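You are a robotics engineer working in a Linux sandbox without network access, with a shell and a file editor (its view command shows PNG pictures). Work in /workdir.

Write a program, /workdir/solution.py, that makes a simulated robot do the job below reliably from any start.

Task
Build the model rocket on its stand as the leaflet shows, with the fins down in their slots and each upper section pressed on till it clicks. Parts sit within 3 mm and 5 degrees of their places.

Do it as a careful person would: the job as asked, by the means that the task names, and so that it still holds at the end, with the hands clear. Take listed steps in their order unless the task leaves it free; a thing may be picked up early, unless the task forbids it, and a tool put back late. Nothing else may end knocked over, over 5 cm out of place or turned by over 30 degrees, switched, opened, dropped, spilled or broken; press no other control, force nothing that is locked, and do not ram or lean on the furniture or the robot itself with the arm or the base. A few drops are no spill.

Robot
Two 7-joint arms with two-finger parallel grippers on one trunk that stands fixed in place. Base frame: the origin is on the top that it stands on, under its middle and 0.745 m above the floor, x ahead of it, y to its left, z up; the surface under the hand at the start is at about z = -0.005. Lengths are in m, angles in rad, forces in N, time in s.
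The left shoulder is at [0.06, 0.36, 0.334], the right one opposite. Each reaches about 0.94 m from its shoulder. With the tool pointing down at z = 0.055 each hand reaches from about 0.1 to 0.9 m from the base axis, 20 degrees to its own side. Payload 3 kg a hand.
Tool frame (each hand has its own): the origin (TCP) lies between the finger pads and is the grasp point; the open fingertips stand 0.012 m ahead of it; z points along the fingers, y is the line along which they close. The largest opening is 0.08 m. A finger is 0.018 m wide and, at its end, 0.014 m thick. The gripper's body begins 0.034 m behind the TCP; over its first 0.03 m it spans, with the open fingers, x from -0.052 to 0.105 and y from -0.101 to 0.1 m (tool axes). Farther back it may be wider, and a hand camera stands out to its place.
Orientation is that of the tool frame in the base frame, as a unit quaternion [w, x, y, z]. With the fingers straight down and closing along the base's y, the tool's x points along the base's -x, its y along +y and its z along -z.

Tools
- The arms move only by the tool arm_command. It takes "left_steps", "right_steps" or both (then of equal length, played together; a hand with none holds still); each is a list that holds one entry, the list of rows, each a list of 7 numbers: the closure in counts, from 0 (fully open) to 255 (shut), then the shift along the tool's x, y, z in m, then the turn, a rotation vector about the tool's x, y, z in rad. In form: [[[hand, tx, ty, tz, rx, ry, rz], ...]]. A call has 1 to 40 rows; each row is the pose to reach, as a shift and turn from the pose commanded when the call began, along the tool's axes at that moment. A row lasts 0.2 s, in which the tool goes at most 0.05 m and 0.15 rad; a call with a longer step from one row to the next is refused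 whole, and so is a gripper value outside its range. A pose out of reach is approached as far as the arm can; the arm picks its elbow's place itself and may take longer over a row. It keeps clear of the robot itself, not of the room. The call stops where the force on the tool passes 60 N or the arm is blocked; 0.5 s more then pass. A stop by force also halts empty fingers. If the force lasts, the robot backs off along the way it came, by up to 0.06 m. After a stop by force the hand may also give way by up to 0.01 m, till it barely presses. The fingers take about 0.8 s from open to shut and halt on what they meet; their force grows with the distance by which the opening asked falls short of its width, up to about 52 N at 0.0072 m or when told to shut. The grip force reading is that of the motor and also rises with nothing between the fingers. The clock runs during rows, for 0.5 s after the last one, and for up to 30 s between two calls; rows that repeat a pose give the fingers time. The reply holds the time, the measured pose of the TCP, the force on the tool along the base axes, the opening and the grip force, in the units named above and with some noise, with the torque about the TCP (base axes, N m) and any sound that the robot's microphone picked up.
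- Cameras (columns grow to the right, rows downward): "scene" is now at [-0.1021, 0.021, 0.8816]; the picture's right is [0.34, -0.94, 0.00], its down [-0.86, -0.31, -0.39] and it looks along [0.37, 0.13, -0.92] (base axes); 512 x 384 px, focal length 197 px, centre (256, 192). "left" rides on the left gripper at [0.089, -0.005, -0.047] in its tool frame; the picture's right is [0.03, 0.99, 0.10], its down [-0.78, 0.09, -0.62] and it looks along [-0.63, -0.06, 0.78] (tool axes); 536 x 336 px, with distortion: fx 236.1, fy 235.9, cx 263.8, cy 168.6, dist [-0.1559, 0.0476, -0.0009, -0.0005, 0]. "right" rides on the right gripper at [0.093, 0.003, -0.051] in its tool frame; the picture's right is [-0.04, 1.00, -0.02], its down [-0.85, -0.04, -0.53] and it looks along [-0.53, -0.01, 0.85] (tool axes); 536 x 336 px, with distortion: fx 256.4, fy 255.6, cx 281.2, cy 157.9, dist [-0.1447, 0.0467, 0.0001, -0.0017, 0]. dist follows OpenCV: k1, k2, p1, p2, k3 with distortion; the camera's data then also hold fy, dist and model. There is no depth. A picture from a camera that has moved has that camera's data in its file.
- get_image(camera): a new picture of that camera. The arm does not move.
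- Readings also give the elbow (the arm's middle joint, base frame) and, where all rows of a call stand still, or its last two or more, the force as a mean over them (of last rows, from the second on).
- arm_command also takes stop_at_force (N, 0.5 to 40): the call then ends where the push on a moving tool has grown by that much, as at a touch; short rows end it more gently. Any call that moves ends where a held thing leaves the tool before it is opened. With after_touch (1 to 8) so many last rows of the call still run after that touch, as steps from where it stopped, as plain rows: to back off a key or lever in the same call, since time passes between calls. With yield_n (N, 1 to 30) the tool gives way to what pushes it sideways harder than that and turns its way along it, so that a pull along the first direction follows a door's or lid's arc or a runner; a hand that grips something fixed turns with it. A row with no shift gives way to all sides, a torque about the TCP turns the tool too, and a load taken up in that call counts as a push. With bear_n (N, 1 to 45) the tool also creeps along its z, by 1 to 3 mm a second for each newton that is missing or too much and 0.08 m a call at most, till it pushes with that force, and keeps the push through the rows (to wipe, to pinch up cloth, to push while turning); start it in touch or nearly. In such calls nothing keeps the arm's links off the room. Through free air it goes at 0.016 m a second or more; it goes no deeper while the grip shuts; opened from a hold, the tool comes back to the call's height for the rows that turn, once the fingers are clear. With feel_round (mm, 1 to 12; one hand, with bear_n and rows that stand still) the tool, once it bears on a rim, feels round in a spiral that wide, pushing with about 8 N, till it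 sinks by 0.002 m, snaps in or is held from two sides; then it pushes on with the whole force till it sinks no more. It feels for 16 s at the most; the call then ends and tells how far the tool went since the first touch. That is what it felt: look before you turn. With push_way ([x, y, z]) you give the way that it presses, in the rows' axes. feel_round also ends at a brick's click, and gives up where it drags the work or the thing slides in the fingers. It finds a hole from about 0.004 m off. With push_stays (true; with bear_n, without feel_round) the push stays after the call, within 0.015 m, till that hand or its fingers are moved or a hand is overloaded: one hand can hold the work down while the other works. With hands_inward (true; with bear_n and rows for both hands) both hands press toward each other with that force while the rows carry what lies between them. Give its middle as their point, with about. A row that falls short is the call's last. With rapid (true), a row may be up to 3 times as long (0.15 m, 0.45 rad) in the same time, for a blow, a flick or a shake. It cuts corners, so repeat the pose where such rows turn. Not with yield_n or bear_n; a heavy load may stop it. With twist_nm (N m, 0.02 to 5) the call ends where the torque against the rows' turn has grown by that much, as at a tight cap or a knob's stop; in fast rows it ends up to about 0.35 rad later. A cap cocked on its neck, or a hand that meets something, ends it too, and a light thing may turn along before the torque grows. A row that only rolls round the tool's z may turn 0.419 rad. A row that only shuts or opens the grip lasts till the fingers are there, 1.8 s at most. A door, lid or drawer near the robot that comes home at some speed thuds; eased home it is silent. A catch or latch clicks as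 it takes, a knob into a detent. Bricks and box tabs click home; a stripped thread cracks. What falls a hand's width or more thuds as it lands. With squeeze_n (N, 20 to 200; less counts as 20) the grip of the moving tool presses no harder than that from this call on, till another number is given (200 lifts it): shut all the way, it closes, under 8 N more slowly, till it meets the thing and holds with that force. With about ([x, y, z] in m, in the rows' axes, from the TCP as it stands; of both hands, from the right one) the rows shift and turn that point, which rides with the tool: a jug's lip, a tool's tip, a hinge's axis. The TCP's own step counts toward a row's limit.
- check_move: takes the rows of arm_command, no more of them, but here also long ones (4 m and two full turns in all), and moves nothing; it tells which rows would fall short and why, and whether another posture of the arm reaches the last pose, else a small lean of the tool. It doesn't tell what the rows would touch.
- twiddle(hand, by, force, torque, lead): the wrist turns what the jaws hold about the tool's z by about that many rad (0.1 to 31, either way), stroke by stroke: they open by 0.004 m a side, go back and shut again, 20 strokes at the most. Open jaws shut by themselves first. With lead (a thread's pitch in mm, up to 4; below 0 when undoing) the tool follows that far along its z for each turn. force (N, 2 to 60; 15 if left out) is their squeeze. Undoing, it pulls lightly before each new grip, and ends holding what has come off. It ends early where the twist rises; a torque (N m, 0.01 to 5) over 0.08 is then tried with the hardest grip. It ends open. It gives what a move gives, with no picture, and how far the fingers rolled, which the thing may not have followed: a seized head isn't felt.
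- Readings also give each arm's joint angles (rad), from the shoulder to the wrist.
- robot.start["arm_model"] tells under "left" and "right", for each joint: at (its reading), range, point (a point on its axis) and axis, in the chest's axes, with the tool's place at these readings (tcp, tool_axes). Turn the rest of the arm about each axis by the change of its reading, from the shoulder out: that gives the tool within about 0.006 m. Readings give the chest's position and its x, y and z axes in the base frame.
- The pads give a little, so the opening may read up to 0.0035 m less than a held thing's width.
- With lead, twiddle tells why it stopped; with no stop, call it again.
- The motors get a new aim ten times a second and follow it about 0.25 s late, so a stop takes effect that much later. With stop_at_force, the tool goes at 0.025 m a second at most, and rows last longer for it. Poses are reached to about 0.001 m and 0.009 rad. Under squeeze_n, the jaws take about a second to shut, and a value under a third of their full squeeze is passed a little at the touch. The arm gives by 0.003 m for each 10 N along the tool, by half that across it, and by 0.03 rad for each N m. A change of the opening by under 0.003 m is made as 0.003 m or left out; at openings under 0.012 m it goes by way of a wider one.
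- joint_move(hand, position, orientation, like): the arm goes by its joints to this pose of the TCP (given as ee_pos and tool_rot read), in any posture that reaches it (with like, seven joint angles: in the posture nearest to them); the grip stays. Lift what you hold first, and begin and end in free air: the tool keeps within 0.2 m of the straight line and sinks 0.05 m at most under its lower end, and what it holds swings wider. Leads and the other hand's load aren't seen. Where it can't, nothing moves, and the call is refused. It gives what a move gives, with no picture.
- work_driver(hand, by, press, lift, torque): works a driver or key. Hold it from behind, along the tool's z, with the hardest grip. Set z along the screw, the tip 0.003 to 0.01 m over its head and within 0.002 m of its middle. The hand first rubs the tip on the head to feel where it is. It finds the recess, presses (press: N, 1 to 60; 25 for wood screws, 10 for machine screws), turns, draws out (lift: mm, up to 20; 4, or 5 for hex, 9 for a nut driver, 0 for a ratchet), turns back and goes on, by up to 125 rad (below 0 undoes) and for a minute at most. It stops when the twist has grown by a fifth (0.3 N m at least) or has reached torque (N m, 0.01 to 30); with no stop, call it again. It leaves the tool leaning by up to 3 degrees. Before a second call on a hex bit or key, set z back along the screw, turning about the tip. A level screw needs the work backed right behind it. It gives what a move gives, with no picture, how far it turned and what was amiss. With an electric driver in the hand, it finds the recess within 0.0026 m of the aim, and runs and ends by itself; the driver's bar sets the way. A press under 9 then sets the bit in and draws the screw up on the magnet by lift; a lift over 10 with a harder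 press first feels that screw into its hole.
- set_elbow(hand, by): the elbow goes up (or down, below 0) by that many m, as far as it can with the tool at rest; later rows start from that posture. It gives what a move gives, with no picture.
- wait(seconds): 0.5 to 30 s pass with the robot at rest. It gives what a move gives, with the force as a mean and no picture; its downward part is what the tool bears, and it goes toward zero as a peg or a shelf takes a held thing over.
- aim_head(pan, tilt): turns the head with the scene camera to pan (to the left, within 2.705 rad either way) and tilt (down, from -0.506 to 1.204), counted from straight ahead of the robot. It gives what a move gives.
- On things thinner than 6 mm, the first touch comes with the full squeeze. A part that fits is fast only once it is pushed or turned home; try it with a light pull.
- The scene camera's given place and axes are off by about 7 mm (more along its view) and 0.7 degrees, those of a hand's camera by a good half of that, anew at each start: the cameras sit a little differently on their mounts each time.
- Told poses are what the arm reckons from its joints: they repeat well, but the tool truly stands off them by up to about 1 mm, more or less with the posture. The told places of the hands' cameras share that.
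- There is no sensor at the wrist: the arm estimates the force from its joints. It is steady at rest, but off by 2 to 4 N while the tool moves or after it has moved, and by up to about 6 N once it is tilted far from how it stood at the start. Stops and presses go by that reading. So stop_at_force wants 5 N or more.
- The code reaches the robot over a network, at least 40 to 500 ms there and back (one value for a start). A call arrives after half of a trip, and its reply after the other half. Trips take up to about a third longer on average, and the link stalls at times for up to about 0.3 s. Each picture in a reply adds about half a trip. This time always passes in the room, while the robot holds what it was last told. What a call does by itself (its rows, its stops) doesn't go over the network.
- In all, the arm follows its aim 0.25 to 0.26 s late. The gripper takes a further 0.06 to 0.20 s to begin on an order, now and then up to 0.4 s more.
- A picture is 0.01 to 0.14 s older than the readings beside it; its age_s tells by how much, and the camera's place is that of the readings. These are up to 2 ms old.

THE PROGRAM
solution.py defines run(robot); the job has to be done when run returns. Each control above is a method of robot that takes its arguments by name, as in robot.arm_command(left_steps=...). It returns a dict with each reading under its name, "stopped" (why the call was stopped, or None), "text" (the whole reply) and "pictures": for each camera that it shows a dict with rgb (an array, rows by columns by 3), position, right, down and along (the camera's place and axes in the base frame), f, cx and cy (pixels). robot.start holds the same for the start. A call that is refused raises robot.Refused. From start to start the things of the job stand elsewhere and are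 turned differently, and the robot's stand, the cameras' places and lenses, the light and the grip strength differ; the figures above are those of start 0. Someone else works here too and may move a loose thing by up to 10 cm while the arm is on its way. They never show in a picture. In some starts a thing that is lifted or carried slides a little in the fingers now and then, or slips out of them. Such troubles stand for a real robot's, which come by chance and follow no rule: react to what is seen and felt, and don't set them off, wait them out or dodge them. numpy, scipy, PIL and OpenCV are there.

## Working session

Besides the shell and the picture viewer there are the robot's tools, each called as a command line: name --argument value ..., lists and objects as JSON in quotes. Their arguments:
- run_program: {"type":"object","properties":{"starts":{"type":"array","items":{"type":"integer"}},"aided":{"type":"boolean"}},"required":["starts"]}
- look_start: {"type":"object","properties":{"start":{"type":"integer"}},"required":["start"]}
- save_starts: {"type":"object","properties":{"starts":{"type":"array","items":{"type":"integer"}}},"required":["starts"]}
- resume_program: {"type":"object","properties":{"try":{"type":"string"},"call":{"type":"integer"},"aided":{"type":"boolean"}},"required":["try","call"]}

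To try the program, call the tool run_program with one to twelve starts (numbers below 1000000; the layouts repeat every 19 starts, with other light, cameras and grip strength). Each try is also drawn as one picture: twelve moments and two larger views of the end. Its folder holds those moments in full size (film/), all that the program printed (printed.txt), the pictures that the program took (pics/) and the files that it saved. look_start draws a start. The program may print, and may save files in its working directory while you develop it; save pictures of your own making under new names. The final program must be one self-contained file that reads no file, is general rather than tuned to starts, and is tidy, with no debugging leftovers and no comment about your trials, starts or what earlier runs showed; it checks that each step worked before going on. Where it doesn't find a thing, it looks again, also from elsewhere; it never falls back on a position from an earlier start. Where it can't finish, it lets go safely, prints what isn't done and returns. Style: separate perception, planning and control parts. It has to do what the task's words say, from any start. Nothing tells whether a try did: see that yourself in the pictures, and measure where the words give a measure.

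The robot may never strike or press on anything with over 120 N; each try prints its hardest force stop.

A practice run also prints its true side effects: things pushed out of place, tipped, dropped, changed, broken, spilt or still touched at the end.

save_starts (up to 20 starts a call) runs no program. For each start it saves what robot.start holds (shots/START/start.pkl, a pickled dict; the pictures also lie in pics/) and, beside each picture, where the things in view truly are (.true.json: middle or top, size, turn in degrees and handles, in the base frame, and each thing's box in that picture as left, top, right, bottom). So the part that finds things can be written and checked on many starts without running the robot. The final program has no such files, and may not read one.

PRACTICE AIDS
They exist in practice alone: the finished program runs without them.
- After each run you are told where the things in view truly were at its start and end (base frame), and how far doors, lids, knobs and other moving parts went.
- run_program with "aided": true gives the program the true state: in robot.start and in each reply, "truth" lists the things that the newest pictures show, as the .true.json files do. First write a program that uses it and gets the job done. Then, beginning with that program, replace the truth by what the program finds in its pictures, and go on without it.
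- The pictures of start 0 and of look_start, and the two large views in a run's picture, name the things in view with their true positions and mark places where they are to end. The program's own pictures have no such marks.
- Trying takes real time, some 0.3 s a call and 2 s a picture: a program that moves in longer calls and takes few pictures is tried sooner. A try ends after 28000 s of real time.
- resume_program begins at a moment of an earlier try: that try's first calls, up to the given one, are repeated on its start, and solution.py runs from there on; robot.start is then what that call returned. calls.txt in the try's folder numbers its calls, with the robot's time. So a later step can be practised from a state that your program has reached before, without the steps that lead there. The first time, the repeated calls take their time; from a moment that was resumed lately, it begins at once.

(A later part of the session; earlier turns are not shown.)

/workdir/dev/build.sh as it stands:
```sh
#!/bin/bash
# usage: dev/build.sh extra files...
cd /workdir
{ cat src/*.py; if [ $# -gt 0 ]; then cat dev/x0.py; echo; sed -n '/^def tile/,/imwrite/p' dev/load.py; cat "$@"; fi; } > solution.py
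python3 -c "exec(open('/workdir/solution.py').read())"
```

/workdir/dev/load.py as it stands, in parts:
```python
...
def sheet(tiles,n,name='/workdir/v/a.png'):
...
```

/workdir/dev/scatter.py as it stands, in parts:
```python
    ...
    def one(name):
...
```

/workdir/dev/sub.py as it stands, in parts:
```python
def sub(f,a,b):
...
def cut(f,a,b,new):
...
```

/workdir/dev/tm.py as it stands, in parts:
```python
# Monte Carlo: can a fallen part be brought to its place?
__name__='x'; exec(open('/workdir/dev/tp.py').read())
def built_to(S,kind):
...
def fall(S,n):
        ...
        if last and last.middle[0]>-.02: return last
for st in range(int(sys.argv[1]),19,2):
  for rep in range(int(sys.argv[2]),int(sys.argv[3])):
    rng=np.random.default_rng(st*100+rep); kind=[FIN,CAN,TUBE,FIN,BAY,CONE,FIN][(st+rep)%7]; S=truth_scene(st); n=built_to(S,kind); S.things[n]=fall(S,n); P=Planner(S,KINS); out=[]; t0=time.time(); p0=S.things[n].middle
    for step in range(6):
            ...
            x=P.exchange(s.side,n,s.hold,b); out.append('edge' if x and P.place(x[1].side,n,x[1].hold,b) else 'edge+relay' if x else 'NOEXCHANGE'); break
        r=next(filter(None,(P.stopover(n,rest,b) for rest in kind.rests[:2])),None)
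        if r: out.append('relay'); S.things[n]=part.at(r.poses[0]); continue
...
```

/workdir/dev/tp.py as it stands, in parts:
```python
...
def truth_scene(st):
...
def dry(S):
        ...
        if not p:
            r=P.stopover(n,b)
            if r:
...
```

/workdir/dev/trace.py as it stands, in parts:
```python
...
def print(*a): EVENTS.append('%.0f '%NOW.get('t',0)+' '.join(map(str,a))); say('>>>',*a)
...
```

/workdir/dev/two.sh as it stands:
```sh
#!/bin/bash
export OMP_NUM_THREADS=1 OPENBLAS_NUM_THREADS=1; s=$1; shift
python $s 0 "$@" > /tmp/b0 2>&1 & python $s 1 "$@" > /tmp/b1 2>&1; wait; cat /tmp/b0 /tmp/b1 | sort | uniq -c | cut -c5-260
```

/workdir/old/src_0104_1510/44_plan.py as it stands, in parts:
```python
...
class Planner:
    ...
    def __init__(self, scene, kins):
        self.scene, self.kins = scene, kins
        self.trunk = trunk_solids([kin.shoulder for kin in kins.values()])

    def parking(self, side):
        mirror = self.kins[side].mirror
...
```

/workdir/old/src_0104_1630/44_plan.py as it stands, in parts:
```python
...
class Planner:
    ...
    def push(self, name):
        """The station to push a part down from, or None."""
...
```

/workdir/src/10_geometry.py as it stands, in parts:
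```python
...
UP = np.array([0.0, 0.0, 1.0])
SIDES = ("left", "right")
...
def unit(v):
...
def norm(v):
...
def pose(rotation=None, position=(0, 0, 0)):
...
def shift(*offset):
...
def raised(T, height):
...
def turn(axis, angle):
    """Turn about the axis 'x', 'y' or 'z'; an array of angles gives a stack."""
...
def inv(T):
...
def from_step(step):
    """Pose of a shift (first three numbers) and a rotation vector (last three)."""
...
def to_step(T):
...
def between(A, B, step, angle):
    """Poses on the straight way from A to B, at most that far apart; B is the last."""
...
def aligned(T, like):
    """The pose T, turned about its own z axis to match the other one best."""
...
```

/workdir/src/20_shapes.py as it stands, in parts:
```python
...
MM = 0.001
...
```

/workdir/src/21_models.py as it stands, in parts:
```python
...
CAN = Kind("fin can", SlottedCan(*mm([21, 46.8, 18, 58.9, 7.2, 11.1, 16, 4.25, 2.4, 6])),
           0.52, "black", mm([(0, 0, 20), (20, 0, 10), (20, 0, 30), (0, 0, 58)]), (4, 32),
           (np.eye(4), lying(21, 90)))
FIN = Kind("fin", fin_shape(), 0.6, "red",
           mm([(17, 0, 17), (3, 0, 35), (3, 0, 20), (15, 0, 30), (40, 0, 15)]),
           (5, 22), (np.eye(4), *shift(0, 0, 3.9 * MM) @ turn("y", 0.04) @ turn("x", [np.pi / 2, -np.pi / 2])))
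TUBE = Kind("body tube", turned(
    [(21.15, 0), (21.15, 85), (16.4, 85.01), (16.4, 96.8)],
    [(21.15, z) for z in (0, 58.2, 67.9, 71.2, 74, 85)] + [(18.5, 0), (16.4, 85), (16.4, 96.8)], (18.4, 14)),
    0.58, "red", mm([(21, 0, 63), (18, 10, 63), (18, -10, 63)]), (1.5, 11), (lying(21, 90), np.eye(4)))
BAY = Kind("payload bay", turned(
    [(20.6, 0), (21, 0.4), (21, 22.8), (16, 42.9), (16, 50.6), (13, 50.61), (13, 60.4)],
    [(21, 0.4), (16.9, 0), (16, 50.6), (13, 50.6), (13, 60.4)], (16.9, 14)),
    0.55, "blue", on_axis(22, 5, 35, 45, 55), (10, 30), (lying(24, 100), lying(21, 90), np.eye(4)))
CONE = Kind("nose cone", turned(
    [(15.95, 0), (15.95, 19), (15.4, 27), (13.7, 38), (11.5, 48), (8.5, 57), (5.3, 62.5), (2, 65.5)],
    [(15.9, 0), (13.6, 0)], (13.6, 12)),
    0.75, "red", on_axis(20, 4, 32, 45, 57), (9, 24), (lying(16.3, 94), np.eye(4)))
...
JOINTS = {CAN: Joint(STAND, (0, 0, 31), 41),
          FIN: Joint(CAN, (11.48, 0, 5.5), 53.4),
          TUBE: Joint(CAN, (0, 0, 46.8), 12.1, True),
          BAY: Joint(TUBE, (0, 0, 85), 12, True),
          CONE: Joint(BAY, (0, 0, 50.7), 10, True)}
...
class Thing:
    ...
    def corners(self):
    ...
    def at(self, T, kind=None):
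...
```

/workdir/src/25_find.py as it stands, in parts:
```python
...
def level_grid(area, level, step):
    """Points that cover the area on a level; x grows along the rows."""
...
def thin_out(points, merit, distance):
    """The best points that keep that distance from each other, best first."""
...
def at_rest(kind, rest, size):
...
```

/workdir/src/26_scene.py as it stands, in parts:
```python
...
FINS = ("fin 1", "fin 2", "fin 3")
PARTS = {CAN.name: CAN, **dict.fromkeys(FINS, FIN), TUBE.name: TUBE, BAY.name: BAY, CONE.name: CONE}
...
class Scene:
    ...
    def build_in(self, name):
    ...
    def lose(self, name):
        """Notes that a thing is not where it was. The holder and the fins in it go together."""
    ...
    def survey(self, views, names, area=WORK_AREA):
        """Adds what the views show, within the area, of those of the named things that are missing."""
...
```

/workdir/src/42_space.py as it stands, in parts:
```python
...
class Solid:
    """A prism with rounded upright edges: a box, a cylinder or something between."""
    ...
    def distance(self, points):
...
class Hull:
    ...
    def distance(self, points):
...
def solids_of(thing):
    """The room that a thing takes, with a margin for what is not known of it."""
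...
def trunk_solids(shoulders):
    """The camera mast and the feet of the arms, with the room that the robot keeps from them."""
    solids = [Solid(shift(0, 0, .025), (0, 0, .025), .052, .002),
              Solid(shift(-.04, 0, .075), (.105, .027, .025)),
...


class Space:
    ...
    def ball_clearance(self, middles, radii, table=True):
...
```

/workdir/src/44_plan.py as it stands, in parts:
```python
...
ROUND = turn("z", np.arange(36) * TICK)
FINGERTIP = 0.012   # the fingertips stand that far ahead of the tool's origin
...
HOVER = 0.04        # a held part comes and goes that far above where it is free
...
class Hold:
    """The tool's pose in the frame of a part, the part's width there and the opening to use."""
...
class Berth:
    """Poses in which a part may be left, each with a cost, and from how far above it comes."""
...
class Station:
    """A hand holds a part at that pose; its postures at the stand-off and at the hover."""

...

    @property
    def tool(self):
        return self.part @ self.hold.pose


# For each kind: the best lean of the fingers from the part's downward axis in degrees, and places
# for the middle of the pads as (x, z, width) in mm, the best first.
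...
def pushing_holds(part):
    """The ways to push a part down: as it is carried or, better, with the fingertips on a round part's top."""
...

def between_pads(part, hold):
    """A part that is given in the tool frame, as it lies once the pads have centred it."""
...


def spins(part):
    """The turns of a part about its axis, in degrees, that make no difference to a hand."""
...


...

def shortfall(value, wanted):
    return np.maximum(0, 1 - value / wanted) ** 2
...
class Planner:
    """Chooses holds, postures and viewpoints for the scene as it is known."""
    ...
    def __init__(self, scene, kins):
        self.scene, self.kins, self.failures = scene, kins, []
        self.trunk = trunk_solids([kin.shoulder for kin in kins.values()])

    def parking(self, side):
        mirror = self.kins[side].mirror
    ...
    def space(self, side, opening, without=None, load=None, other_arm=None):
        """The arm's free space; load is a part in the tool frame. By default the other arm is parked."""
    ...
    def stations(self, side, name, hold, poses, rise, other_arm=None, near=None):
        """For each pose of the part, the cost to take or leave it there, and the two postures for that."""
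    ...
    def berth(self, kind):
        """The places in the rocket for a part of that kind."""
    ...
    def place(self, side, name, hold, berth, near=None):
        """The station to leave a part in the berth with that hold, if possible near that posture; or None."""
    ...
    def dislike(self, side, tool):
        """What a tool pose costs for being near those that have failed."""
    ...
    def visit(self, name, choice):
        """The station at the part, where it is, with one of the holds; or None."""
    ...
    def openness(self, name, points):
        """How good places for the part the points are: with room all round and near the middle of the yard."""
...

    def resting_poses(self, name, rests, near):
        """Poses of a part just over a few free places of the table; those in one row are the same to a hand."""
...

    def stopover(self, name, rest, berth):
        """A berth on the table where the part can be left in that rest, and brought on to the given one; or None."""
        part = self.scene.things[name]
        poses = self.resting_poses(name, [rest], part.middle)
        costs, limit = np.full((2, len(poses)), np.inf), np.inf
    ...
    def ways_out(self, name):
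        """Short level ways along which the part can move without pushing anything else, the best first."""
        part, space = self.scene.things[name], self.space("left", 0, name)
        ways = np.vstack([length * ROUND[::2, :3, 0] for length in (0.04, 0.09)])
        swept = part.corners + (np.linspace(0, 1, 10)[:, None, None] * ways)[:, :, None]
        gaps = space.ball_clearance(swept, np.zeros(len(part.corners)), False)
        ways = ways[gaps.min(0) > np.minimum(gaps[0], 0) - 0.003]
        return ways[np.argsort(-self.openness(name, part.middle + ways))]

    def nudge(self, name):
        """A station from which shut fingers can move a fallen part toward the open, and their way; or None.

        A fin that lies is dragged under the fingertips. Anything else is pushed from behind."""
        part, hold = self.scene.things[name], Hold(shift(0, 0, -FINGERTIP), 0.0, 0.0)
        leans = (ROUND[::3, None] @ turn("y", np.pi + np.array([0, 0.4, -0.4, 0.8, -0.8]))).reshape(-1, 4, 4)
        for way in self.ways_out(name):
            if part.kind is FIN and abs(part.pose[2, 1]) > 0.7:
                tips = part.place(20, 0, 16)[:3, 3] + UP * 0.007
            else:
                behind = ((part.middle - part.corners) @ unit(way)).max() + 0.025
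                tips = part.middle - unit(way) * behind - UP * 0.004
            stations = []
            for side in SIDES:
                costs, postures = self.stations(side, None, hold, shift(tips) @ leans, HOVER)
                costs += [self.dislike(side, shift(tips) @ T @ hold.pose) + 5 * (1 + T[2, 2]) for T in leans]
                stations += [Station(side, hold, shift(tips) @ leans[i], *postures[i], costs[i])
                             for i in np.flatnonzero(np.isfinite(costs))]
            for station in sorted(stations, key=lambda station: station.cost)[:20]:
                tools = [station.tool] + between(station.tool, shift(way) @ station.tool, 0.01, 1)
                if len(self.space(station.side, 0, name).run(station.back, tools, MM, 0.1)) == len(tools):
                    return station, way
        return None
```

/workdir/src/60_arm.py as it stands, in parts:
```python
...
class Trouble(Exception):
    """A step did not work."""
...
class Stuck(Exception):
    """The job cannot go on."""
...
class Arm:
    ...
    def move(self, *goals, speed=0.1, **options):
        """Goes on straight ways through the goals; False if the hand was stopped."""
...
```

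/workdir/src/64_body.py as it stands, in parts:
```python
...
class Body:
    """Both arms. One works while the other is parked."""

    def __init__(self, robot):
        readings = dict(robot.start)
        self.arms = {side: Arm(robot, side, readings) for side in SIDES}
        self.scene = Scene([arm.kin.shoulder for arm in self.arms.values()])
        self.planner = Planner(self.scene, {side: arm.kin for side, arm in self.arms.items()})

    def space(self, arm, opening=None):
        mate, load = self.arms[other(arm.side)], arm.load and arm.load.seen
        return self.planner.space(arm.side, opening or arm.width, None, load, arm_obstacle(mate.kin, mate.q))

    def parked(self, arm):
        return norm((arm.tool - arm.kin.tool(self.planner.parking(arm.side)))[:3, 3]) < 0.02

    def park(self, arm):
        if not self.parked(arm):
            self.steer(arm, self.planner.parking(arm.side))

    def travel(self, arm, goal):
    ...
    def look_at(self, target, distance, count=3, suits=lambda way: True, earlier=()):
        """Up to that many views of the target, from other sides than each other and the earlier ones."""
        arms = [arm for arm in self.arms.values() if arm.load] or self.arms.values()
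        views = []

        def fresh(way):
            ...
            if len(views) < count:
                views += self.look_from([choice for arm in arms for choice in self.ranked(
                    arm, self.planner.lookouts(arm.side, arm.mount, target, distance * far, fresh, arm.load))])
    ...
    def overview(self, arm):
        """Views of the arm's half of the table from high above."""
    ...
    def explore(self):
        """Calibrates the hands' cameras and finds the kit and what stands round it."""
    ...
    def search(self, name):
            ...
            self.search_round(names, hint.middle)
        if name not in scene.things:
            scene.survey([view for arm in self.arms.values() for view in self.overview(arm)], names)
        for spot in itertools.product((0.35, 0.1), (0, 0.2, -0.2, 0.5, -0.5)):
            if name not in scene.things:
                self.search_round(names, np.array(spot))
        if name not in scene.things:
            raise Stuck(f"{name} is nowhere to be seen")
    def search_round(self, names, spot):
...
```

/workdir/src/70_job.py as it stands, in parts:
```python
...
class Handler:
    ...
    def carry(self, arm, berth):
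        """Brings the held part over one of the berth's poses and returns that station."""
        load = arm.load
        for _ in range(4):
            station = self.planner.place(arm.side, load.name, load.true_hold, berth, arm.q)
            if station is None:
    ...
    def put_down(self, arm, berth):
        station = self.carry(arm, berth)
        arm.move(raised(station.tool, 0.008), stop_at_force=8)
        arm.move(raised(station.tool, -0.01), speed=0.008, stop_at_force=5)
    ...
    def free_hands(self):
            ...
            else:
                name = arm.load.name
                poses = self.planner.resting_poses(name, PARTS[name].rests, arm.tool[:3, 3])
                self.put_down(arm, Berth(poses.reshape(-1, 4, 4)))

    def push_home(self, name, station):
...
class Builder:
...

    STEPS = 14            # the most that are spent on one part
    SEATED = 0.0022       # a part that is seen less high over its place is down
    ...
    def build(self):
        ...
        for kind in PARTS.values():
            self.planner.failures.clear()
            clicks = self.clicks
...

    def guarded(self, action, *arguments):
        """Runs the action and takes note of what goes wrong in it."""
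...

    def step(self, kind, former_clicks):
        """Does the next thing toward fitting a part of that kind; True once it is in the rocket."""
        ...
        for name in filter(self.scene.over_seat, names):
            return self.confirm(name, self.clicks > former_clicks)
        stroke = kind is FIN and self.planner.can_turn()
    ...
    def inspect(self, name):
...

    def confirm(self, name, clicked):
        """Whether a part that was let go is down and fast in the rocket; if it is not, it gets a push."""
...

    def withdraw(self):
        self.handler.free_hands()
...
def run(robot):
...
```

```bash
cd /workdir && cp -r src old/src_020 && python - <<'E'
exec(open('dev/sub.py').read())
f='src/44_plan.py'
cut(f,'def between_pads(','def spins(','''def spin_in(part, hold):
    """How a part that is given in the tool frame is turned about its own axis against the hold."""
    return np.eye(4) if part.kind is FIN else inv(aligned(part.pose, inv(hold.pose))) @ part.pose


def between_pads(part, hold):
    """A part that is given in the tool frame, as it lies once the pads have centred it."""
    spin = spin_in(part, hold)
    slip = to_step(part.pose @ inv(spin) @ hold.pose) * [1, 0, 1, 0, 1, 0]
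    return part.at(from_step(slip) @ inv(hold.pose) @ spin)


''')
sub(f,'''        self.scene, self.kins, self.failures = scene, kins, []
''','''        self.scene, self.kins = scene, kins
        self.failures = []     # stations at which something went wrong
        self.dead_spots = []   # places from which no hand could take the part
''')
sub(f,'''    def parking(self, side):''','''    def start_afresh(self):
        self.failures, self.dead_spots = [], []

    def parking(self, side):''')
cut(f,'    def resting_poses(','    def stopover(','''    def table_poses(self, name, parts, near):
        """Poses like those of the parts just over a few free places; those in one row are the same to a hand."""
        scene = self.scene
        grid = level_grid(scene.yard + [[-0.08], [0.08]], scene.floor + 0.003, 0.02).reshape(-1, 3)
        grid = grid[self.space("left", 0, name).ball_clearance(grid[:, None] + UP * 0.02, np.array([0.06]), False) > 0]
        spots = thin_out(grid, self.openness(name, grid) - 0.1 * norm(grid - near), 0.1)[:4]
        poses = [shift(spot) @ yaw @ shift(-part.middle * [1, 1, 0]) @ part.pose
                 for part in parts for spot in spots for yaw in ROUND[::3]]
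        return np.reshape(poses, (-1, 1, 4, 4)) @ (ROUND[:1] if name in FINS else ROUND[::18])

    def refuge(self, name, part, hold, near):
        """A berth on the table for a held part: at rest if possible, else under fingers that point down."""
        hanging = part.at(turn("y", np.pi) @ part.pose @ inv(spin_in(part, hold)))
        hanging = hanging.at(raised(hanging.pose, max(FINGERTIP, -hanging.corners[:, 2].min())))
        resting = [at_rest(part.kind, rest, part.size) for rest in part.kind.rests]
        poses = self.table_poses(name, resting + [hanging], near).reshape(-1, 4, 4)
        return Berth(poses, np.repeat([0] * len(resting) + [20], len(poses) // (len(resting) + 1)))

''')
sub(f,'poses = self.resting_poses(name, [rest], part.middle)','poses = self.table_poses(name, [at_rest(part.kind, rest, part.size)], part.middle)')
sub(f,'''        ways = np.vstack([length * ROUND[::2, :3, 0] for length in (0.04, 0.09)])
        swept = part.corners + (np.linspace(0, 1, 10)[:, None, None] * ways)[:, :, None]''','''        ways = np.vstack([length * ROUND[::2, :3, 0] for length in (0.04, 0.08, 0.13)])
        swept = part.corners + (np.linspace(0, 1, 14)[:, None, None] * ways)[:, :, None]''')
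sub(f,'''        return ways[np.argsort(-self.openness(name, part.middle + ways))]''','''        stale = np.exp(-(cdist(part.middle + ways, self.dead_spots) / 0.04) ** 2).sum(1)
        return ways[np.argsort(0.1 * stale - self.openness(name, part.middle + ways))]''')
sub(f,'''        leans = (ROUND[::3, None] @ turn("y", np.pi + np.array([0, 0.4, -0.4, 0.8, -0.8]))).reshape(-1, 4, 4)
''','''        leans = np.vstack([turn("y", np.pi + np.arange(-3, 4) * 0.35), turn("x", np.pi + np.array([-0.3, 0.3]))])
        leans = (ROUND[::2, None] @ leans).reshape(-1, 4, 4)
        self.dead_spots.append(part.middle)
''')
f='src/70_job.py'
sub(f,'''        station = self.carry(arm, berth)
        arm.move(raised(station.tool, 0.008)''','''        station = self.carry(arm, Berth(berth.poses @ spin_in(arm.load.seen, arm.load.hold), berth.costs))
        arm.move(raised(station.tool, 0.008)''')
sub(f,'''                name = arm.load.name
                poses = self.planner.resting_poses(name, PARTS[name].rests, arm.tool[:3, 3])
                self.put_down(arm, Berth(poses.reshape(-1, 4, 4)))
''','''                load = arm.load
                self.put_down(arm, self.planner.refuge(load.name, load.seen, load.hold, arm.tool[:3, 3]))
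''')
sub(f,"self.planner.failures.clear()","self.planner.start_afresh()")
sub('dev/tp.py',"r=P.stopover(n,b)","r=next(filter(None,(P.stopover(n,rest,b) for rest in kind.rests[:2])),None)")
sub('dev/tm.py',"""for st in range(int(sys.argv[1]),19,2):
  for rep in range(int(sys.argv[2]),int(sys.argv[3])):
""","""CASES=[tuple(map(int,a.split(':'))) for a in sys.argv[2:]] if ':' in sys.argv[2] else [(st,rep) for st in range(19) for rep in range(int(sys.argv[2]),int(sys.argv[3]))]
for st,rep in CASES[int(sys.argv[1])::2]:
""")
E
head -12 dev/load.py | cut -c1-200; time dev/two.sh dev/tm.py 4:2 4:3 11:1 11:2 15:3 1:0 9:0
```

```text
import sys,glob,pickle,time,os
for f in sorted(glob.glob('/workdir/src/*.py')): exec(compile(open(f).read(),f,'exec'))
exec(open('/workdir/dev/x0.py').read())
SETS=sorted(glob.glob('/workdir/runs/00[79]_*/data.pkl'))
def tile(view,pts,centre,w,out=400,gamma=0.8,cols=None):
    c=np.round(centre); im=cv2.getRectSubPix(view.rgb,(w|1,w|1),(float(c[0]),float(c[1]))); k=out/(w|1)
    im=cv2.resize(im,(out,out),interpolation=cv2.INTER_CUBIC); im=(255*(im/255)**gamma).astype(np.uint8)
    for i,p in enumerate(pts):
        v=(p-c+(w|1)/2)*k
        if 0<=v[0]<out-1 and 0<=v[1]<out-1: im[int(v[1]-.5):int(v[1]-.5)+2,int(v[0]-.5):int(v[0]-.5)+2]=(0,255,0) if cols is None else cols[i]
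    return im
def sheet(tiles,n,name='/workdir/v/a.png'):
  1  1 0 fin can [0.2  0.48] nudge[ 0.02 -0.03] relay pick 23s
  1  4 2 fin 1 [ 0.23 -0.11] STUCK 6s
  1  4 3 fin 1 [ 0.25 -0.07] nudge[-0.02 -0.13] edge 6s
  1  9 0 body tube [0.44 0.11] nudge[-0.04  0.07] STUCK 45s
  1 11 1 nose cone [0.47 0.03] STUCK 22s
  1 11 2 fin 2 [ 0.07 -0.1 ] STUCK 9s
  1 15 3 payload bay [ 0.11 -0.22] STUCK 20s
real	1m36.631s
user	2m15.849s
sys	0m0.378s
```

```bash
cd /workdir && cat > dev/tn.py <<'E'
import sys
A=sys.argv[1:]; sys.argv=['x','0','0','0']; exec(open('/workdir/dev/tm.py').read())
tiles=[]
for a in A:
    st,rep=map(int,a.split(':')); rng=np.random.default_rng(st*100+rep); kind=[FIN,CAN,TUBE,FIN,BAY,CONE,FIN][(st+rep)%7]; S=truth_scene(st); n=built_to(S,kind); S.things[n]=fall(S,n); P=Planner(S,KINS)
    part=S.things[n]; c=part.middle; g=np.mgrid[-.25:.25:400j,-.25:.25:400j].reshape(2,-1).T; im=np.zeros((400*400,3),np.uint8)
    for h,ch in ((.012,0),(.08,1)):
        pts=np.c_[c[:2]-g,np.full(len(g),S.floor+h)]; im[np.min([s.distance(pts) for s in P.space('left',0,n).solids],0)<0,ch]=200
    pts[:,2]=c[2]; im[np.min([s.distance(pts) for s in solids_of(part)],0)<0]=(0,0,255); im=im.reshape(400,400,3).copy(); P.dead_spots.append(c); W=P.ways_out(n)
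    for w in W: cv2.line(im,(200,200),(int(200-w[1]*800),int(200-w[0]*800)),(255,255,255))
    cv2.putText(im,a+' '+n,(4,16),0,.5,(255,255,255)); tiles.append(im); print(a,len(W),part.pose[:3,2].round(2))
sheet(tiles,3)
E
export OMP_NUM_THREADS=1; python dev/tn.py 4:2 9:0 11:1 11:2 15:3
```

```text
4:2 21 [ 0.74 -0.67  0.  ]
9:0 26 [-0.33  0.94  0.  ]
11:1 19 [ 1.   -0.01 -0.07]
11:2 39 [-0.8  0.6  0. ]
15:3 10 [ 0.6  -0.78 -0.17]
```

View /workdir/v/a.png

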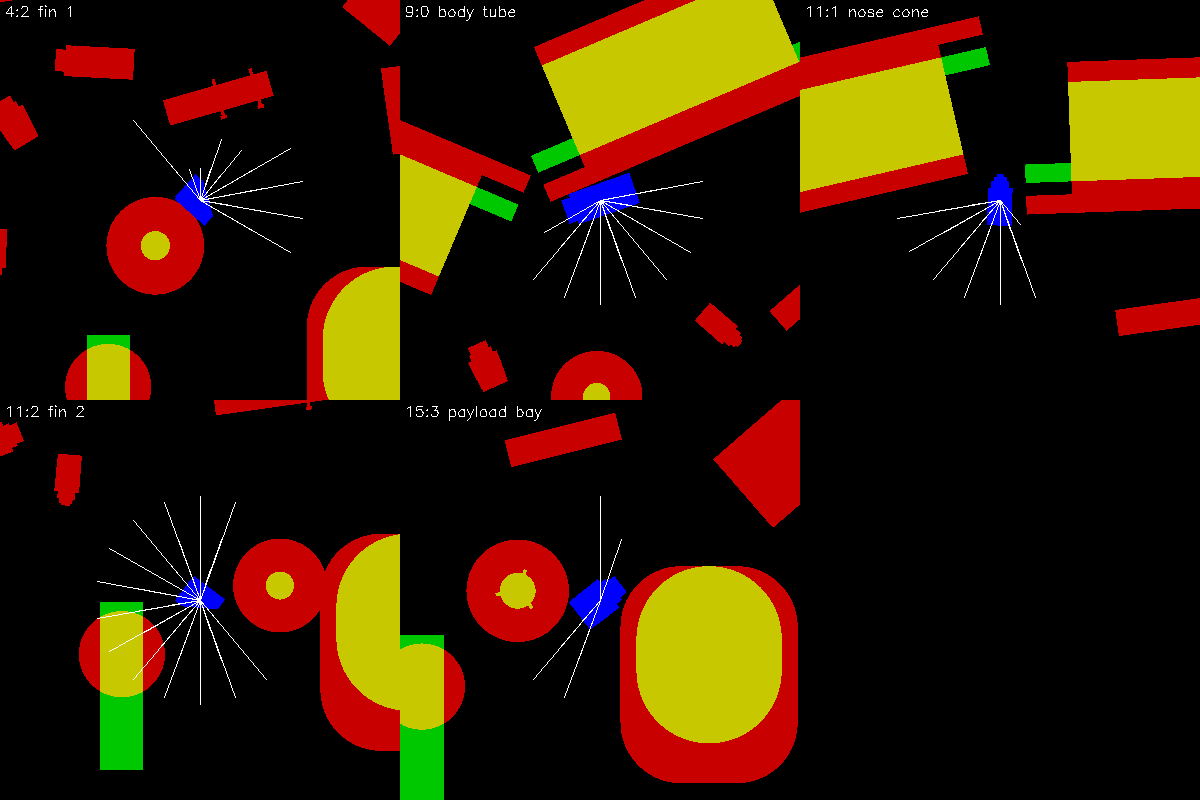

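```bash
cd /workdir && python - <<'E'
exec(open('dev/sub.py').read())
sub('src/42_space.py','Solid(shift(0, 0, .025), (0, 0, .025), .052, .002)','Solid(shift(0, 0, .015), (0, 0, .035), .052, .002)')
f='src/44_plan.py'
cut(f,'    def nudge(',None,'''    def nudge(self, name):
        """A station from which shut fingers can move a fallen part toward the open, and their way; or None."""
        part = self.scene.things[name]
        self.dead_spots.append(part.middle)
        pointing = functools.lru_cache(maxsize=None)(self.pointing)
        for way in self.ways_out(name):
            for station in (station for tips in touch_points(part, way) for station in pointing(tuple(tips))):
                tools = [station.tool] + between(station.tool, shift(way) @ station.tool, 0.01, 1)
                if len(self.space(station.side, 0, name).run(station.back, tools, MM, 0.1)) == len(tools):
                    return station, way
        return None

    def pointing(self, tips):
        """The best stations at which the tips of shut fingers are at that point."""
        leans = np.vstack([turn("y", np.pi + np.arange(-3, 4) * 0.35), turn("x", np.pi + np.array([-0.3, 0.3]))])
        poses = shift(tips) @ (ROUND[::2, None] @ leans).reshape(-1, 4, 4)
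        hold, found = Hold(shift(0, 0, -FINGERTIP), 0.0, 0.0), []
        for side in SIDES:
            costs, postures = self.stations(side, None, hold, poses, HOVER)
            costs += [self.dislike(side, T @ hold.pose) + 5 * (1 + T[2, 2]) for T in poses]
            found += [Station(side, hold, poses[i], *postures[i], costs[i]) for i in np.flatnonzero(costs < np.inf)]
        return sorted(found, key=lambda station: station.cost)[:20]


''')
sub(f,'''def shortfall(''','''def touch_points(part, way):
    """Where fingertips can move a fallen part along the way: on a fin that lies flat, else behind the part."""
    if part.kind is FIN and abs(part.pose[2, 1]) > 0.7:
        return [part.place(x, 0, z)[:3, 3] + UP * 0.007 for x, z in ((20, 16), (14, 29), (37, 9), (14, 6))]
    behind = ((part.middle - part.corners) @ unit(way)).max() + 0.025
    return [part.middle - unit(way) * behind - UP * 0.004]


def shortfall(''')
f='src/64_body.py'
sub(f,'''        if name not in scene.things:
            scene.survey([view for arm in self.arms.values() for view in self.overview(arm)], names)
''','''        if name not in scene.things:
            scene.survey([view for arm in self.lookers for view in self.overview(arm)], names)
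            if name in scene.things:
                scene.lose(name)
                self.search_round(names, scene.lost[name].middle)
''')
sub(f,'''        arms = [arm for arm in self.arms.values() if arm.load] or self.arms.values()
        views = []
''','''        views = []
''')
sub(f,'for arm in arms for choice','for arm in self.lookers for choice')
sub(f,'''    def space(self, arm, opening=None):''','''    @property
    def lookers(self):
        """The arms that may go and look: while a hand holds a part, only that one."""
        return [arm for arm in self.arms.values() if arm.load] or list(self.arms.values())

    def space(self, arm, opening=None):''')
f='src/70_job.py'
cut(f,'    def __init__(self, robot):\n        self.body = Body','    def guarded(','''    def __init__(self, robot):
        self.body = Body(robot)
        self.scene, self.planner, self.handler = self.body.scene, self.body.planner, Handler(self.body)
        self.station = None   # where the present step began
        self.pushes = 0       # how often the present part has been pushed home

    def build(self):
        self.body.explore()
        for kind in PARTS.values():
            self.planner.start_afresh()
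            self.pushes = 0
            for arm in self.body.arms.values():
                arm.clicks = 0
            if not any(self.guarded(self.step, kind) for _ in range(self.STEPS)):
                raise Stuck(f"the {kind.name} could not be fitted")

''')
sub(f,'def step(self, kind, former_clicks):','def step(self, kind):')
sub(f,'self.confirm(name, self.clicks > former_clicks)','self.confirm(name)')
cut(f,'    def confirm(','    def withdraw(','''    def confirm(self, name):
        """Whether a part that was let go is down and fast in the rocket; if it is not, it gets a push.

        It is fast once it has clicked, or has not given under the hardest pushes."""
        fast = not JOINTS[PARTS[name]].clicks or any(arm.clicks for arm in self.body.arms.values()) or self.pushes > 1
        if self.inspect(name) < self.SEATED and fast:
            self.scene.build_in(name)
            return True
        self.station = self.planner.visit(name, pushing_holds(self.scene.things[name]))
        if self.station is None:
            raise Trouble(f"no hand can push {name} home")
        self.handler.push_home(name, self.station)
        self.pushes += 1
        return False

''')
sub(f,'STEPS = 14 ','STEPS = 20 ')
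E
time dev/two.sh dev/tm.py 4:2 4:3 11:1 11:2 15:3 1:0 9:0
```

```text
  1  1 0 fin can [0.2  0.48] nudge[ 0.02 -0.03] relay pick 22s
  1  4 2 fin 1 [ 0.23 -0.11] nudge[-0.01 -0.08] edge 6s
  1  4 3 fin 1 [ 0.25 -0.07] nudge[-0.02 -0.13] edge 6s
  1  9 0 body tube [0.44 0.11] nudge[-0.04  0.07] STUCK 43s
  1 11 1 nose cone [0.47 0.03] STUCK 22s
  1 11 2 fin 2 [ 0.07 -0.1 ] nudge[0.12 0.04] edge 8s
  1 15 3 payload bay [ 0.11 -0.22] STUCK 19s
real	1m33.724s
user	2m10.405s
sys	0m0.441s
```

```bash
cd /workdir && head -5 dev/tb.py | cut -c1-200; time dev/two.sh dev/tp.py
```

```text
# margins of the first survey: best true and best false candidate of each kind
exec(open('/workdir/dev/load.py').read())
TN={'rocket stand':STAND,'fin can':CAN,'body tube':TUBE,'payload bay':BAY,'nose cone':CONE,'fin holder':HOLDER,'rocket fin':FIN}
def cases():
    for f in SETS:
  1 0 can r h0.0 c0.1 2s | n 1 r h0.0 c1.1 1s | n 2 r h0.0 c1.6 1s | n 3 r h0.0 c2.9 1s | ube r h1.4 c2.8 2s | bay l h0.0 c0.2 2s | one r h1.8 c3.4 3s
  1 1 can l h0.9 c1.9 2s | n 2 l h0.6 c3.0 2s | n 1 l h0.0 c4.8 2s | n 3 l h0.6 c4.8 1s | ube l h0.3 c0.6 1s | bay l h0.0 c0.3 1s | one l h0.6 c1.9 1s
  1 10 can l h0.9 c1.4 2s | n 3 l h0.0 c1.0 1s | n 2 l h0.3 c1.2 1s | n 1 l h0.3 c1.7 1s | ube r h0.0 c0.6 1s | bay r h0.9 c1.8 1s | RELAY right 1.4 [0.21 0.11] | one r h0.0 c0.6 4s
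  1 11 can l h0.3 c3.4 4s | n 3 l h0.6 c2.2 1s | TURN l 60 | TURN l 60 | n 2 l h0.6 c2.2 3s | TURN l 60 | TURN l 60 | n 1 l h0.6 c2.2 2s | ube l h0.0 c0.5 1s | bay l h0.3 c0.8 1s | one r h0.6 c1.2 2s
  1 12 can r h0.3 c0.8 3s | n 2 l h0.0 c0.7 1s | n 1 l h0.0 c1.0 1s | n 3 l h0.0 c2.9 1s | ube r h0.0 c0.5 2s | bay r h2.4 c4.9 3s | one r h0.0 c0.7 2s
  1 13 can l h0.9 c1.9 3s | n 3 l h0.3 c1.5 1s | n 2 l h0.3 c1.6 1s | TURN l 100 | TURN l 30 | n 1 l h0.3 c1.2 3s | ube r h0.3 c1.9 1s | bay l h0.0 c0.6 1s | one l h0.3 c2.0 2s
  1 14 can r h0.0 c0.6 2s | n 3 l h0.3 c1.5 1s | n 2 l h0.6 c2.3 1s | RELAY right 1.1 [0.2  0.17] | n 1 r h0.3 c1.0 2s | ube r h0.3 c1.7 2s | bay r h0.6 c1.2 2s | one r h0.6 c1.3 2s
  1 15 can l h0.6 c1.0 3s | n 3 l h0.0 c0.5 1s | n 2 l h0.3 c1.1 1s | n 1 l h0.3 c1.1 0s | ube r h0.6 c2.2 1s | bay r h0.0 c0.2 1s | one r h0.6 c1.6 2s
  1 16 can l h0.6 c0.8 2s | n 2 l h0.0 c0.9 1s | n 3 l h0.0 c0.9 1s | n 1 l h0.3 c1.7 1s | ube l h0.0 c0.1 1s | bay r h0.3 c1.0 2s | one r h0.6 c1.0 2s
  1 17 can l h0.6 c0.8 2s | n 1 l h0.0 c1.0 1s | n 2 l h0.0 c1.2 1s | n 3 l h0.6 c4.3 1s | ube r h0.3 c1.9 2s | bay l h1.8 c4.2 3s | one r h0.7 c1.9 2s
  1 18 can r h0.0 c0.6 3s | n 2 l h0.0 c0.5 1s | n 1 l h0.0 c0.5 1s | n 3 l h0.3 c1.7 0s | ube r h0.0 c0.4 1s | bay l h0.6 c1.3 2s | one r h0.0 c0.4 2s
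  1 2 can r h0.9 c1.7 3s | n 3 r h0.6 c3.6 2s | n 2 r h0.6 c4.7 2s | RELAY left 0.3 [ 0.41 -0.14] | n 1 r h0.9 c2.2 2s | ube r h2.3 c3.7 1s | bay r h0.0 c0.6 1s | one l h0.3 c0.9 2s
  1 3 can r h0.0 c0.1 2s | n 3 l h0.6 c2.0 2s | n 1 r h0.6 c2.3 1s | n 2 r h0.6 c4.1 1s | ube l h0.0 c0.1 1s | bay l h0.0 c1.1 1s | one r h0.0 c0.6 2s
  1 4 can r h0.6 c1.4 3s | n 3 l h0.0 c0.6 1s | n 2 l h0.0 c1.3 1s | n 1 l h0.0 c1.5 0s | ube r h0.0 c0.1 1s | bay r h0.3 c0.6 2s | one r h0.3 c0.8 2s
  1 5 can l h0.9 c2.0 3s | n 2 l h0.0 c0.9 1s | n 3 l h0.3 c1.0 1s | n 1 l h0.3 c1.4 0s | ube l h0.0 c1.5 1s | bay r h0.0 c0.3 1s | one r h0.3 c0.7 2s
  1 6 can l h0.6 c1.0 3s | n 3 l h0.0 c1.1 1s | n 2 l h0.3 c2.5 1s | n 1 l h0.3 c3.5 1s | ube r h1.4 c3.2 2s | bay r h0.7 c2.0 2s | one l h0.3 c1.2 2s
  1 7 can r h0.9 c2.2 3s | n 1 r h0.0 c1.4 1s | n 2 r h0.0 c2.8 1s | n 3 l h0.6 c3.1 1s | ube r h1.0 c1.7 1s | bay r h0.0 c0.1 1s | one r h0.0 c1.2 2s
  1 8 can r h0.9 c1.7 2s | n 2 l h0.0 c1.0 1s | n 1 l h0.0 c1.3 1s | n 3 l h0.0 c3.0 1s | ube l h0.0 c0.2 1s | bay r h0.0 c0.7 2s | one r h0.3 c0.6 2s
  1 9 can l h0.9 c1.8 3s | n 3 r h0.3 c2.3 1s | n 2 r h0.3 c2.8 1s | n 1 l h0.6 c3.1 1s | ube r h0.3 c1.6 1s | bay r h0.9 c2.4 2s | one l h0.0 c0.5 2s
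real	1m48.015s
user	3m19.530s
sys	0m4.902s
```

```bash
cd /workdir && time dev/two.sh dev/tb.py | cut -c1-230
```

```text
  1 007_start0   22s dz  0.2 lder 1.18/0.27 tand 1.04/0.49 tube 0.95/0.52 cone 1.03/0.48  bay 1.03/0.00  can 0.86/0.00  []
  1 007_start1   19s dz -0.3 lder 1.21/0.42 tand 0.98/0.62 tube 0.94/0.27 cone 1.17/0.34  bay 0.93/0.18  can 0.90/0.62  []
  1 007_start6   21s dz  2.3 lder 1.21/0.00 tand 1.00/0.35 tube 1.00/0.46 cone 1.00/0.49  bay 1.01/0.17  can 1.10/0.00  []
  1 009_start10  21s dz -0.3 lder 1.24/0.28 tand 1.04/0.35 tube 1.05/0.31 cone 0.98/0.58  bay 1.17/0.17  can 0.97/0.00  []
  1 009_start11  25s dz  0.4 lder 1.19/0.39 tand 0.94/0.35 tube 1.02/0.16 cone 0.97/0.43  bay 0.79/0.18  can 1.03/0.32  []
  1 009_start13  21s dz  0.1 lder 1.10/0.26 tand 1.04/0.46 tube 1.10/0.37 cone 1.13/0.46  bay 1.11/0.33  can 0.97/0.35  []
  1 009_start14  23s dz -0.2 lder 1.12/0.27 tand 1.07/0.45 tube 1.05/0.16 cone 0.98/0.59  bay 1.20/0.20  can 1.02/0.00  []
  1 009_start16  26s dz  0.7 lder 1.11/0.00 tand 1.02/0.48 tube 0.93/0.36 cone 1.10/0.43  bay 0.84/0.55  can 0.94/0.00  []
  1 009_start17  20s dz  0.1 lder 1.11/0.34 tand 1.03/0.36 tube 1.02/0.49 cone 1.10/0.51  bay 1.05/0.00  can 1.01/0.38  []
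  1 009_start2   26s dz -0.7 lder 1.16/0.16 tand 1.06/0.46 tube 1.02/0.50 cone 1.08/0.43  bay 0.85/0.36  can 1.00/0.42  []
  1 009_start3   20s dz  1.2 lder 1.06/0.48 tand 1.09/0.00 tube 0.93/0.24 cone 1.13/0.36  bay 1.05/0.35  can 0.95/0.38  []
  1 009_start5   25s dz  0.7 lder 1.16/0.19 tand 1.01/0.45 tube 1.10/0.39 cone 1.07/0.00  bay 1.10/0.27  can 0.91/0.38  []
  1 009_start8   16s dz  1.5 lder 1.12/0.20 tand 0.96/0.44 tube 1.04/0.38 cone 1.02/0.70  bay 0.90/0.23  can 0.99/0.42  []
  1 018_start1   15s dz  1.8 lder 1.15/0.40 tand 0.98/0.51 tube 0.93/0.28 cone 1.15/0.33  bay 1.01/0.31  can 0.88/0.64  []
  1 018_start11  23s dz  1.4 lder 1.18/0.35 tand 0.96/0.37 tube 1.00/0.22 cone 0.97/0.53  bay 0.78/0.29  can 1.06/0.24  []
  1 018_start13  23s dz  0.6 lder 1.08/0.15 tand 1.02/0.48 tube 1.09/0.45 cone 1.21/0.47  bay 1.10/0.28  can 0.97/0.24  []
  1 018_start6   18s dz  4.9 lder 1.20/0.00 tand 0.99/0.32 tube 1.00/0.50 cone 0.99/0.55  bay 1.00/0.18  can 1.05/0.00  []
  1 019_start21  25s dz  1.1 lder 1.14/0.00 tand 1.02/0.42 tube 0.96/0.28 cone 1.05/0.53  bay 0.83/0.33  can 0.88/0.37  []
  1 019_start22  24s dz  1.4 lder 0.97/0.40 tand 0.99/0.00 tube 0.91/0.34 cone 1.09/0.62  bay 0.95/0.22  can 0.83/0.97  ['fin can']
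  1 019_start23  21s dz -0.1 lder 1.10/0.00 tand 1.09/0.42 tube 1.04/0.28 cone 1.01/0.67  bay 0.97/0.24  can 0.98/0.00  []
  1 019_start24  57s dz  5.0 lder 0.80/0.46 tand 0.71/0.46 tube 0.99/0.69 cone 1.00/0.45  bay 0.80/0.33  can 0.83/0.66 MISS ['stand', 'fin 3']
  1 020_start24  22s dz -0.9 lder 1.14/0.18 tand 0.96/0.55 tube 1.10/0.49 cone 1.08/0.53  bay 1.10/0.24  can 0.90/0.35  []
  1 020_start25  15s dz  5.0 lder 1.11/0.00 tand 0.96/0.40 tube 0.97/0.51 cone 0.99/0.44  bay 0.94/0.10  can 1.08/0.24  []
  1 020_start26  23s dz  0.2 lder 1.15/0.15 tand 1.00/0.54 tube 0.87/0.26 cone 1.14/0.57  bay 1.05/0.00  can 0.99/0.40  []
  1 020_start27  19s dz  1.1 lder 1.12/0.00 tand 1.07/0.37 tube 0.94/0.23 cone 1.02/0.46  bay 0.88/0.21  can 0.93/0.46  []
real	5m4.172s
user	9m25.188s
sys	0m2.720s
```

```bash
cd /workdir && dev/build.sh dev/trace.py dev/drop.py
```

```text
(no output)
```

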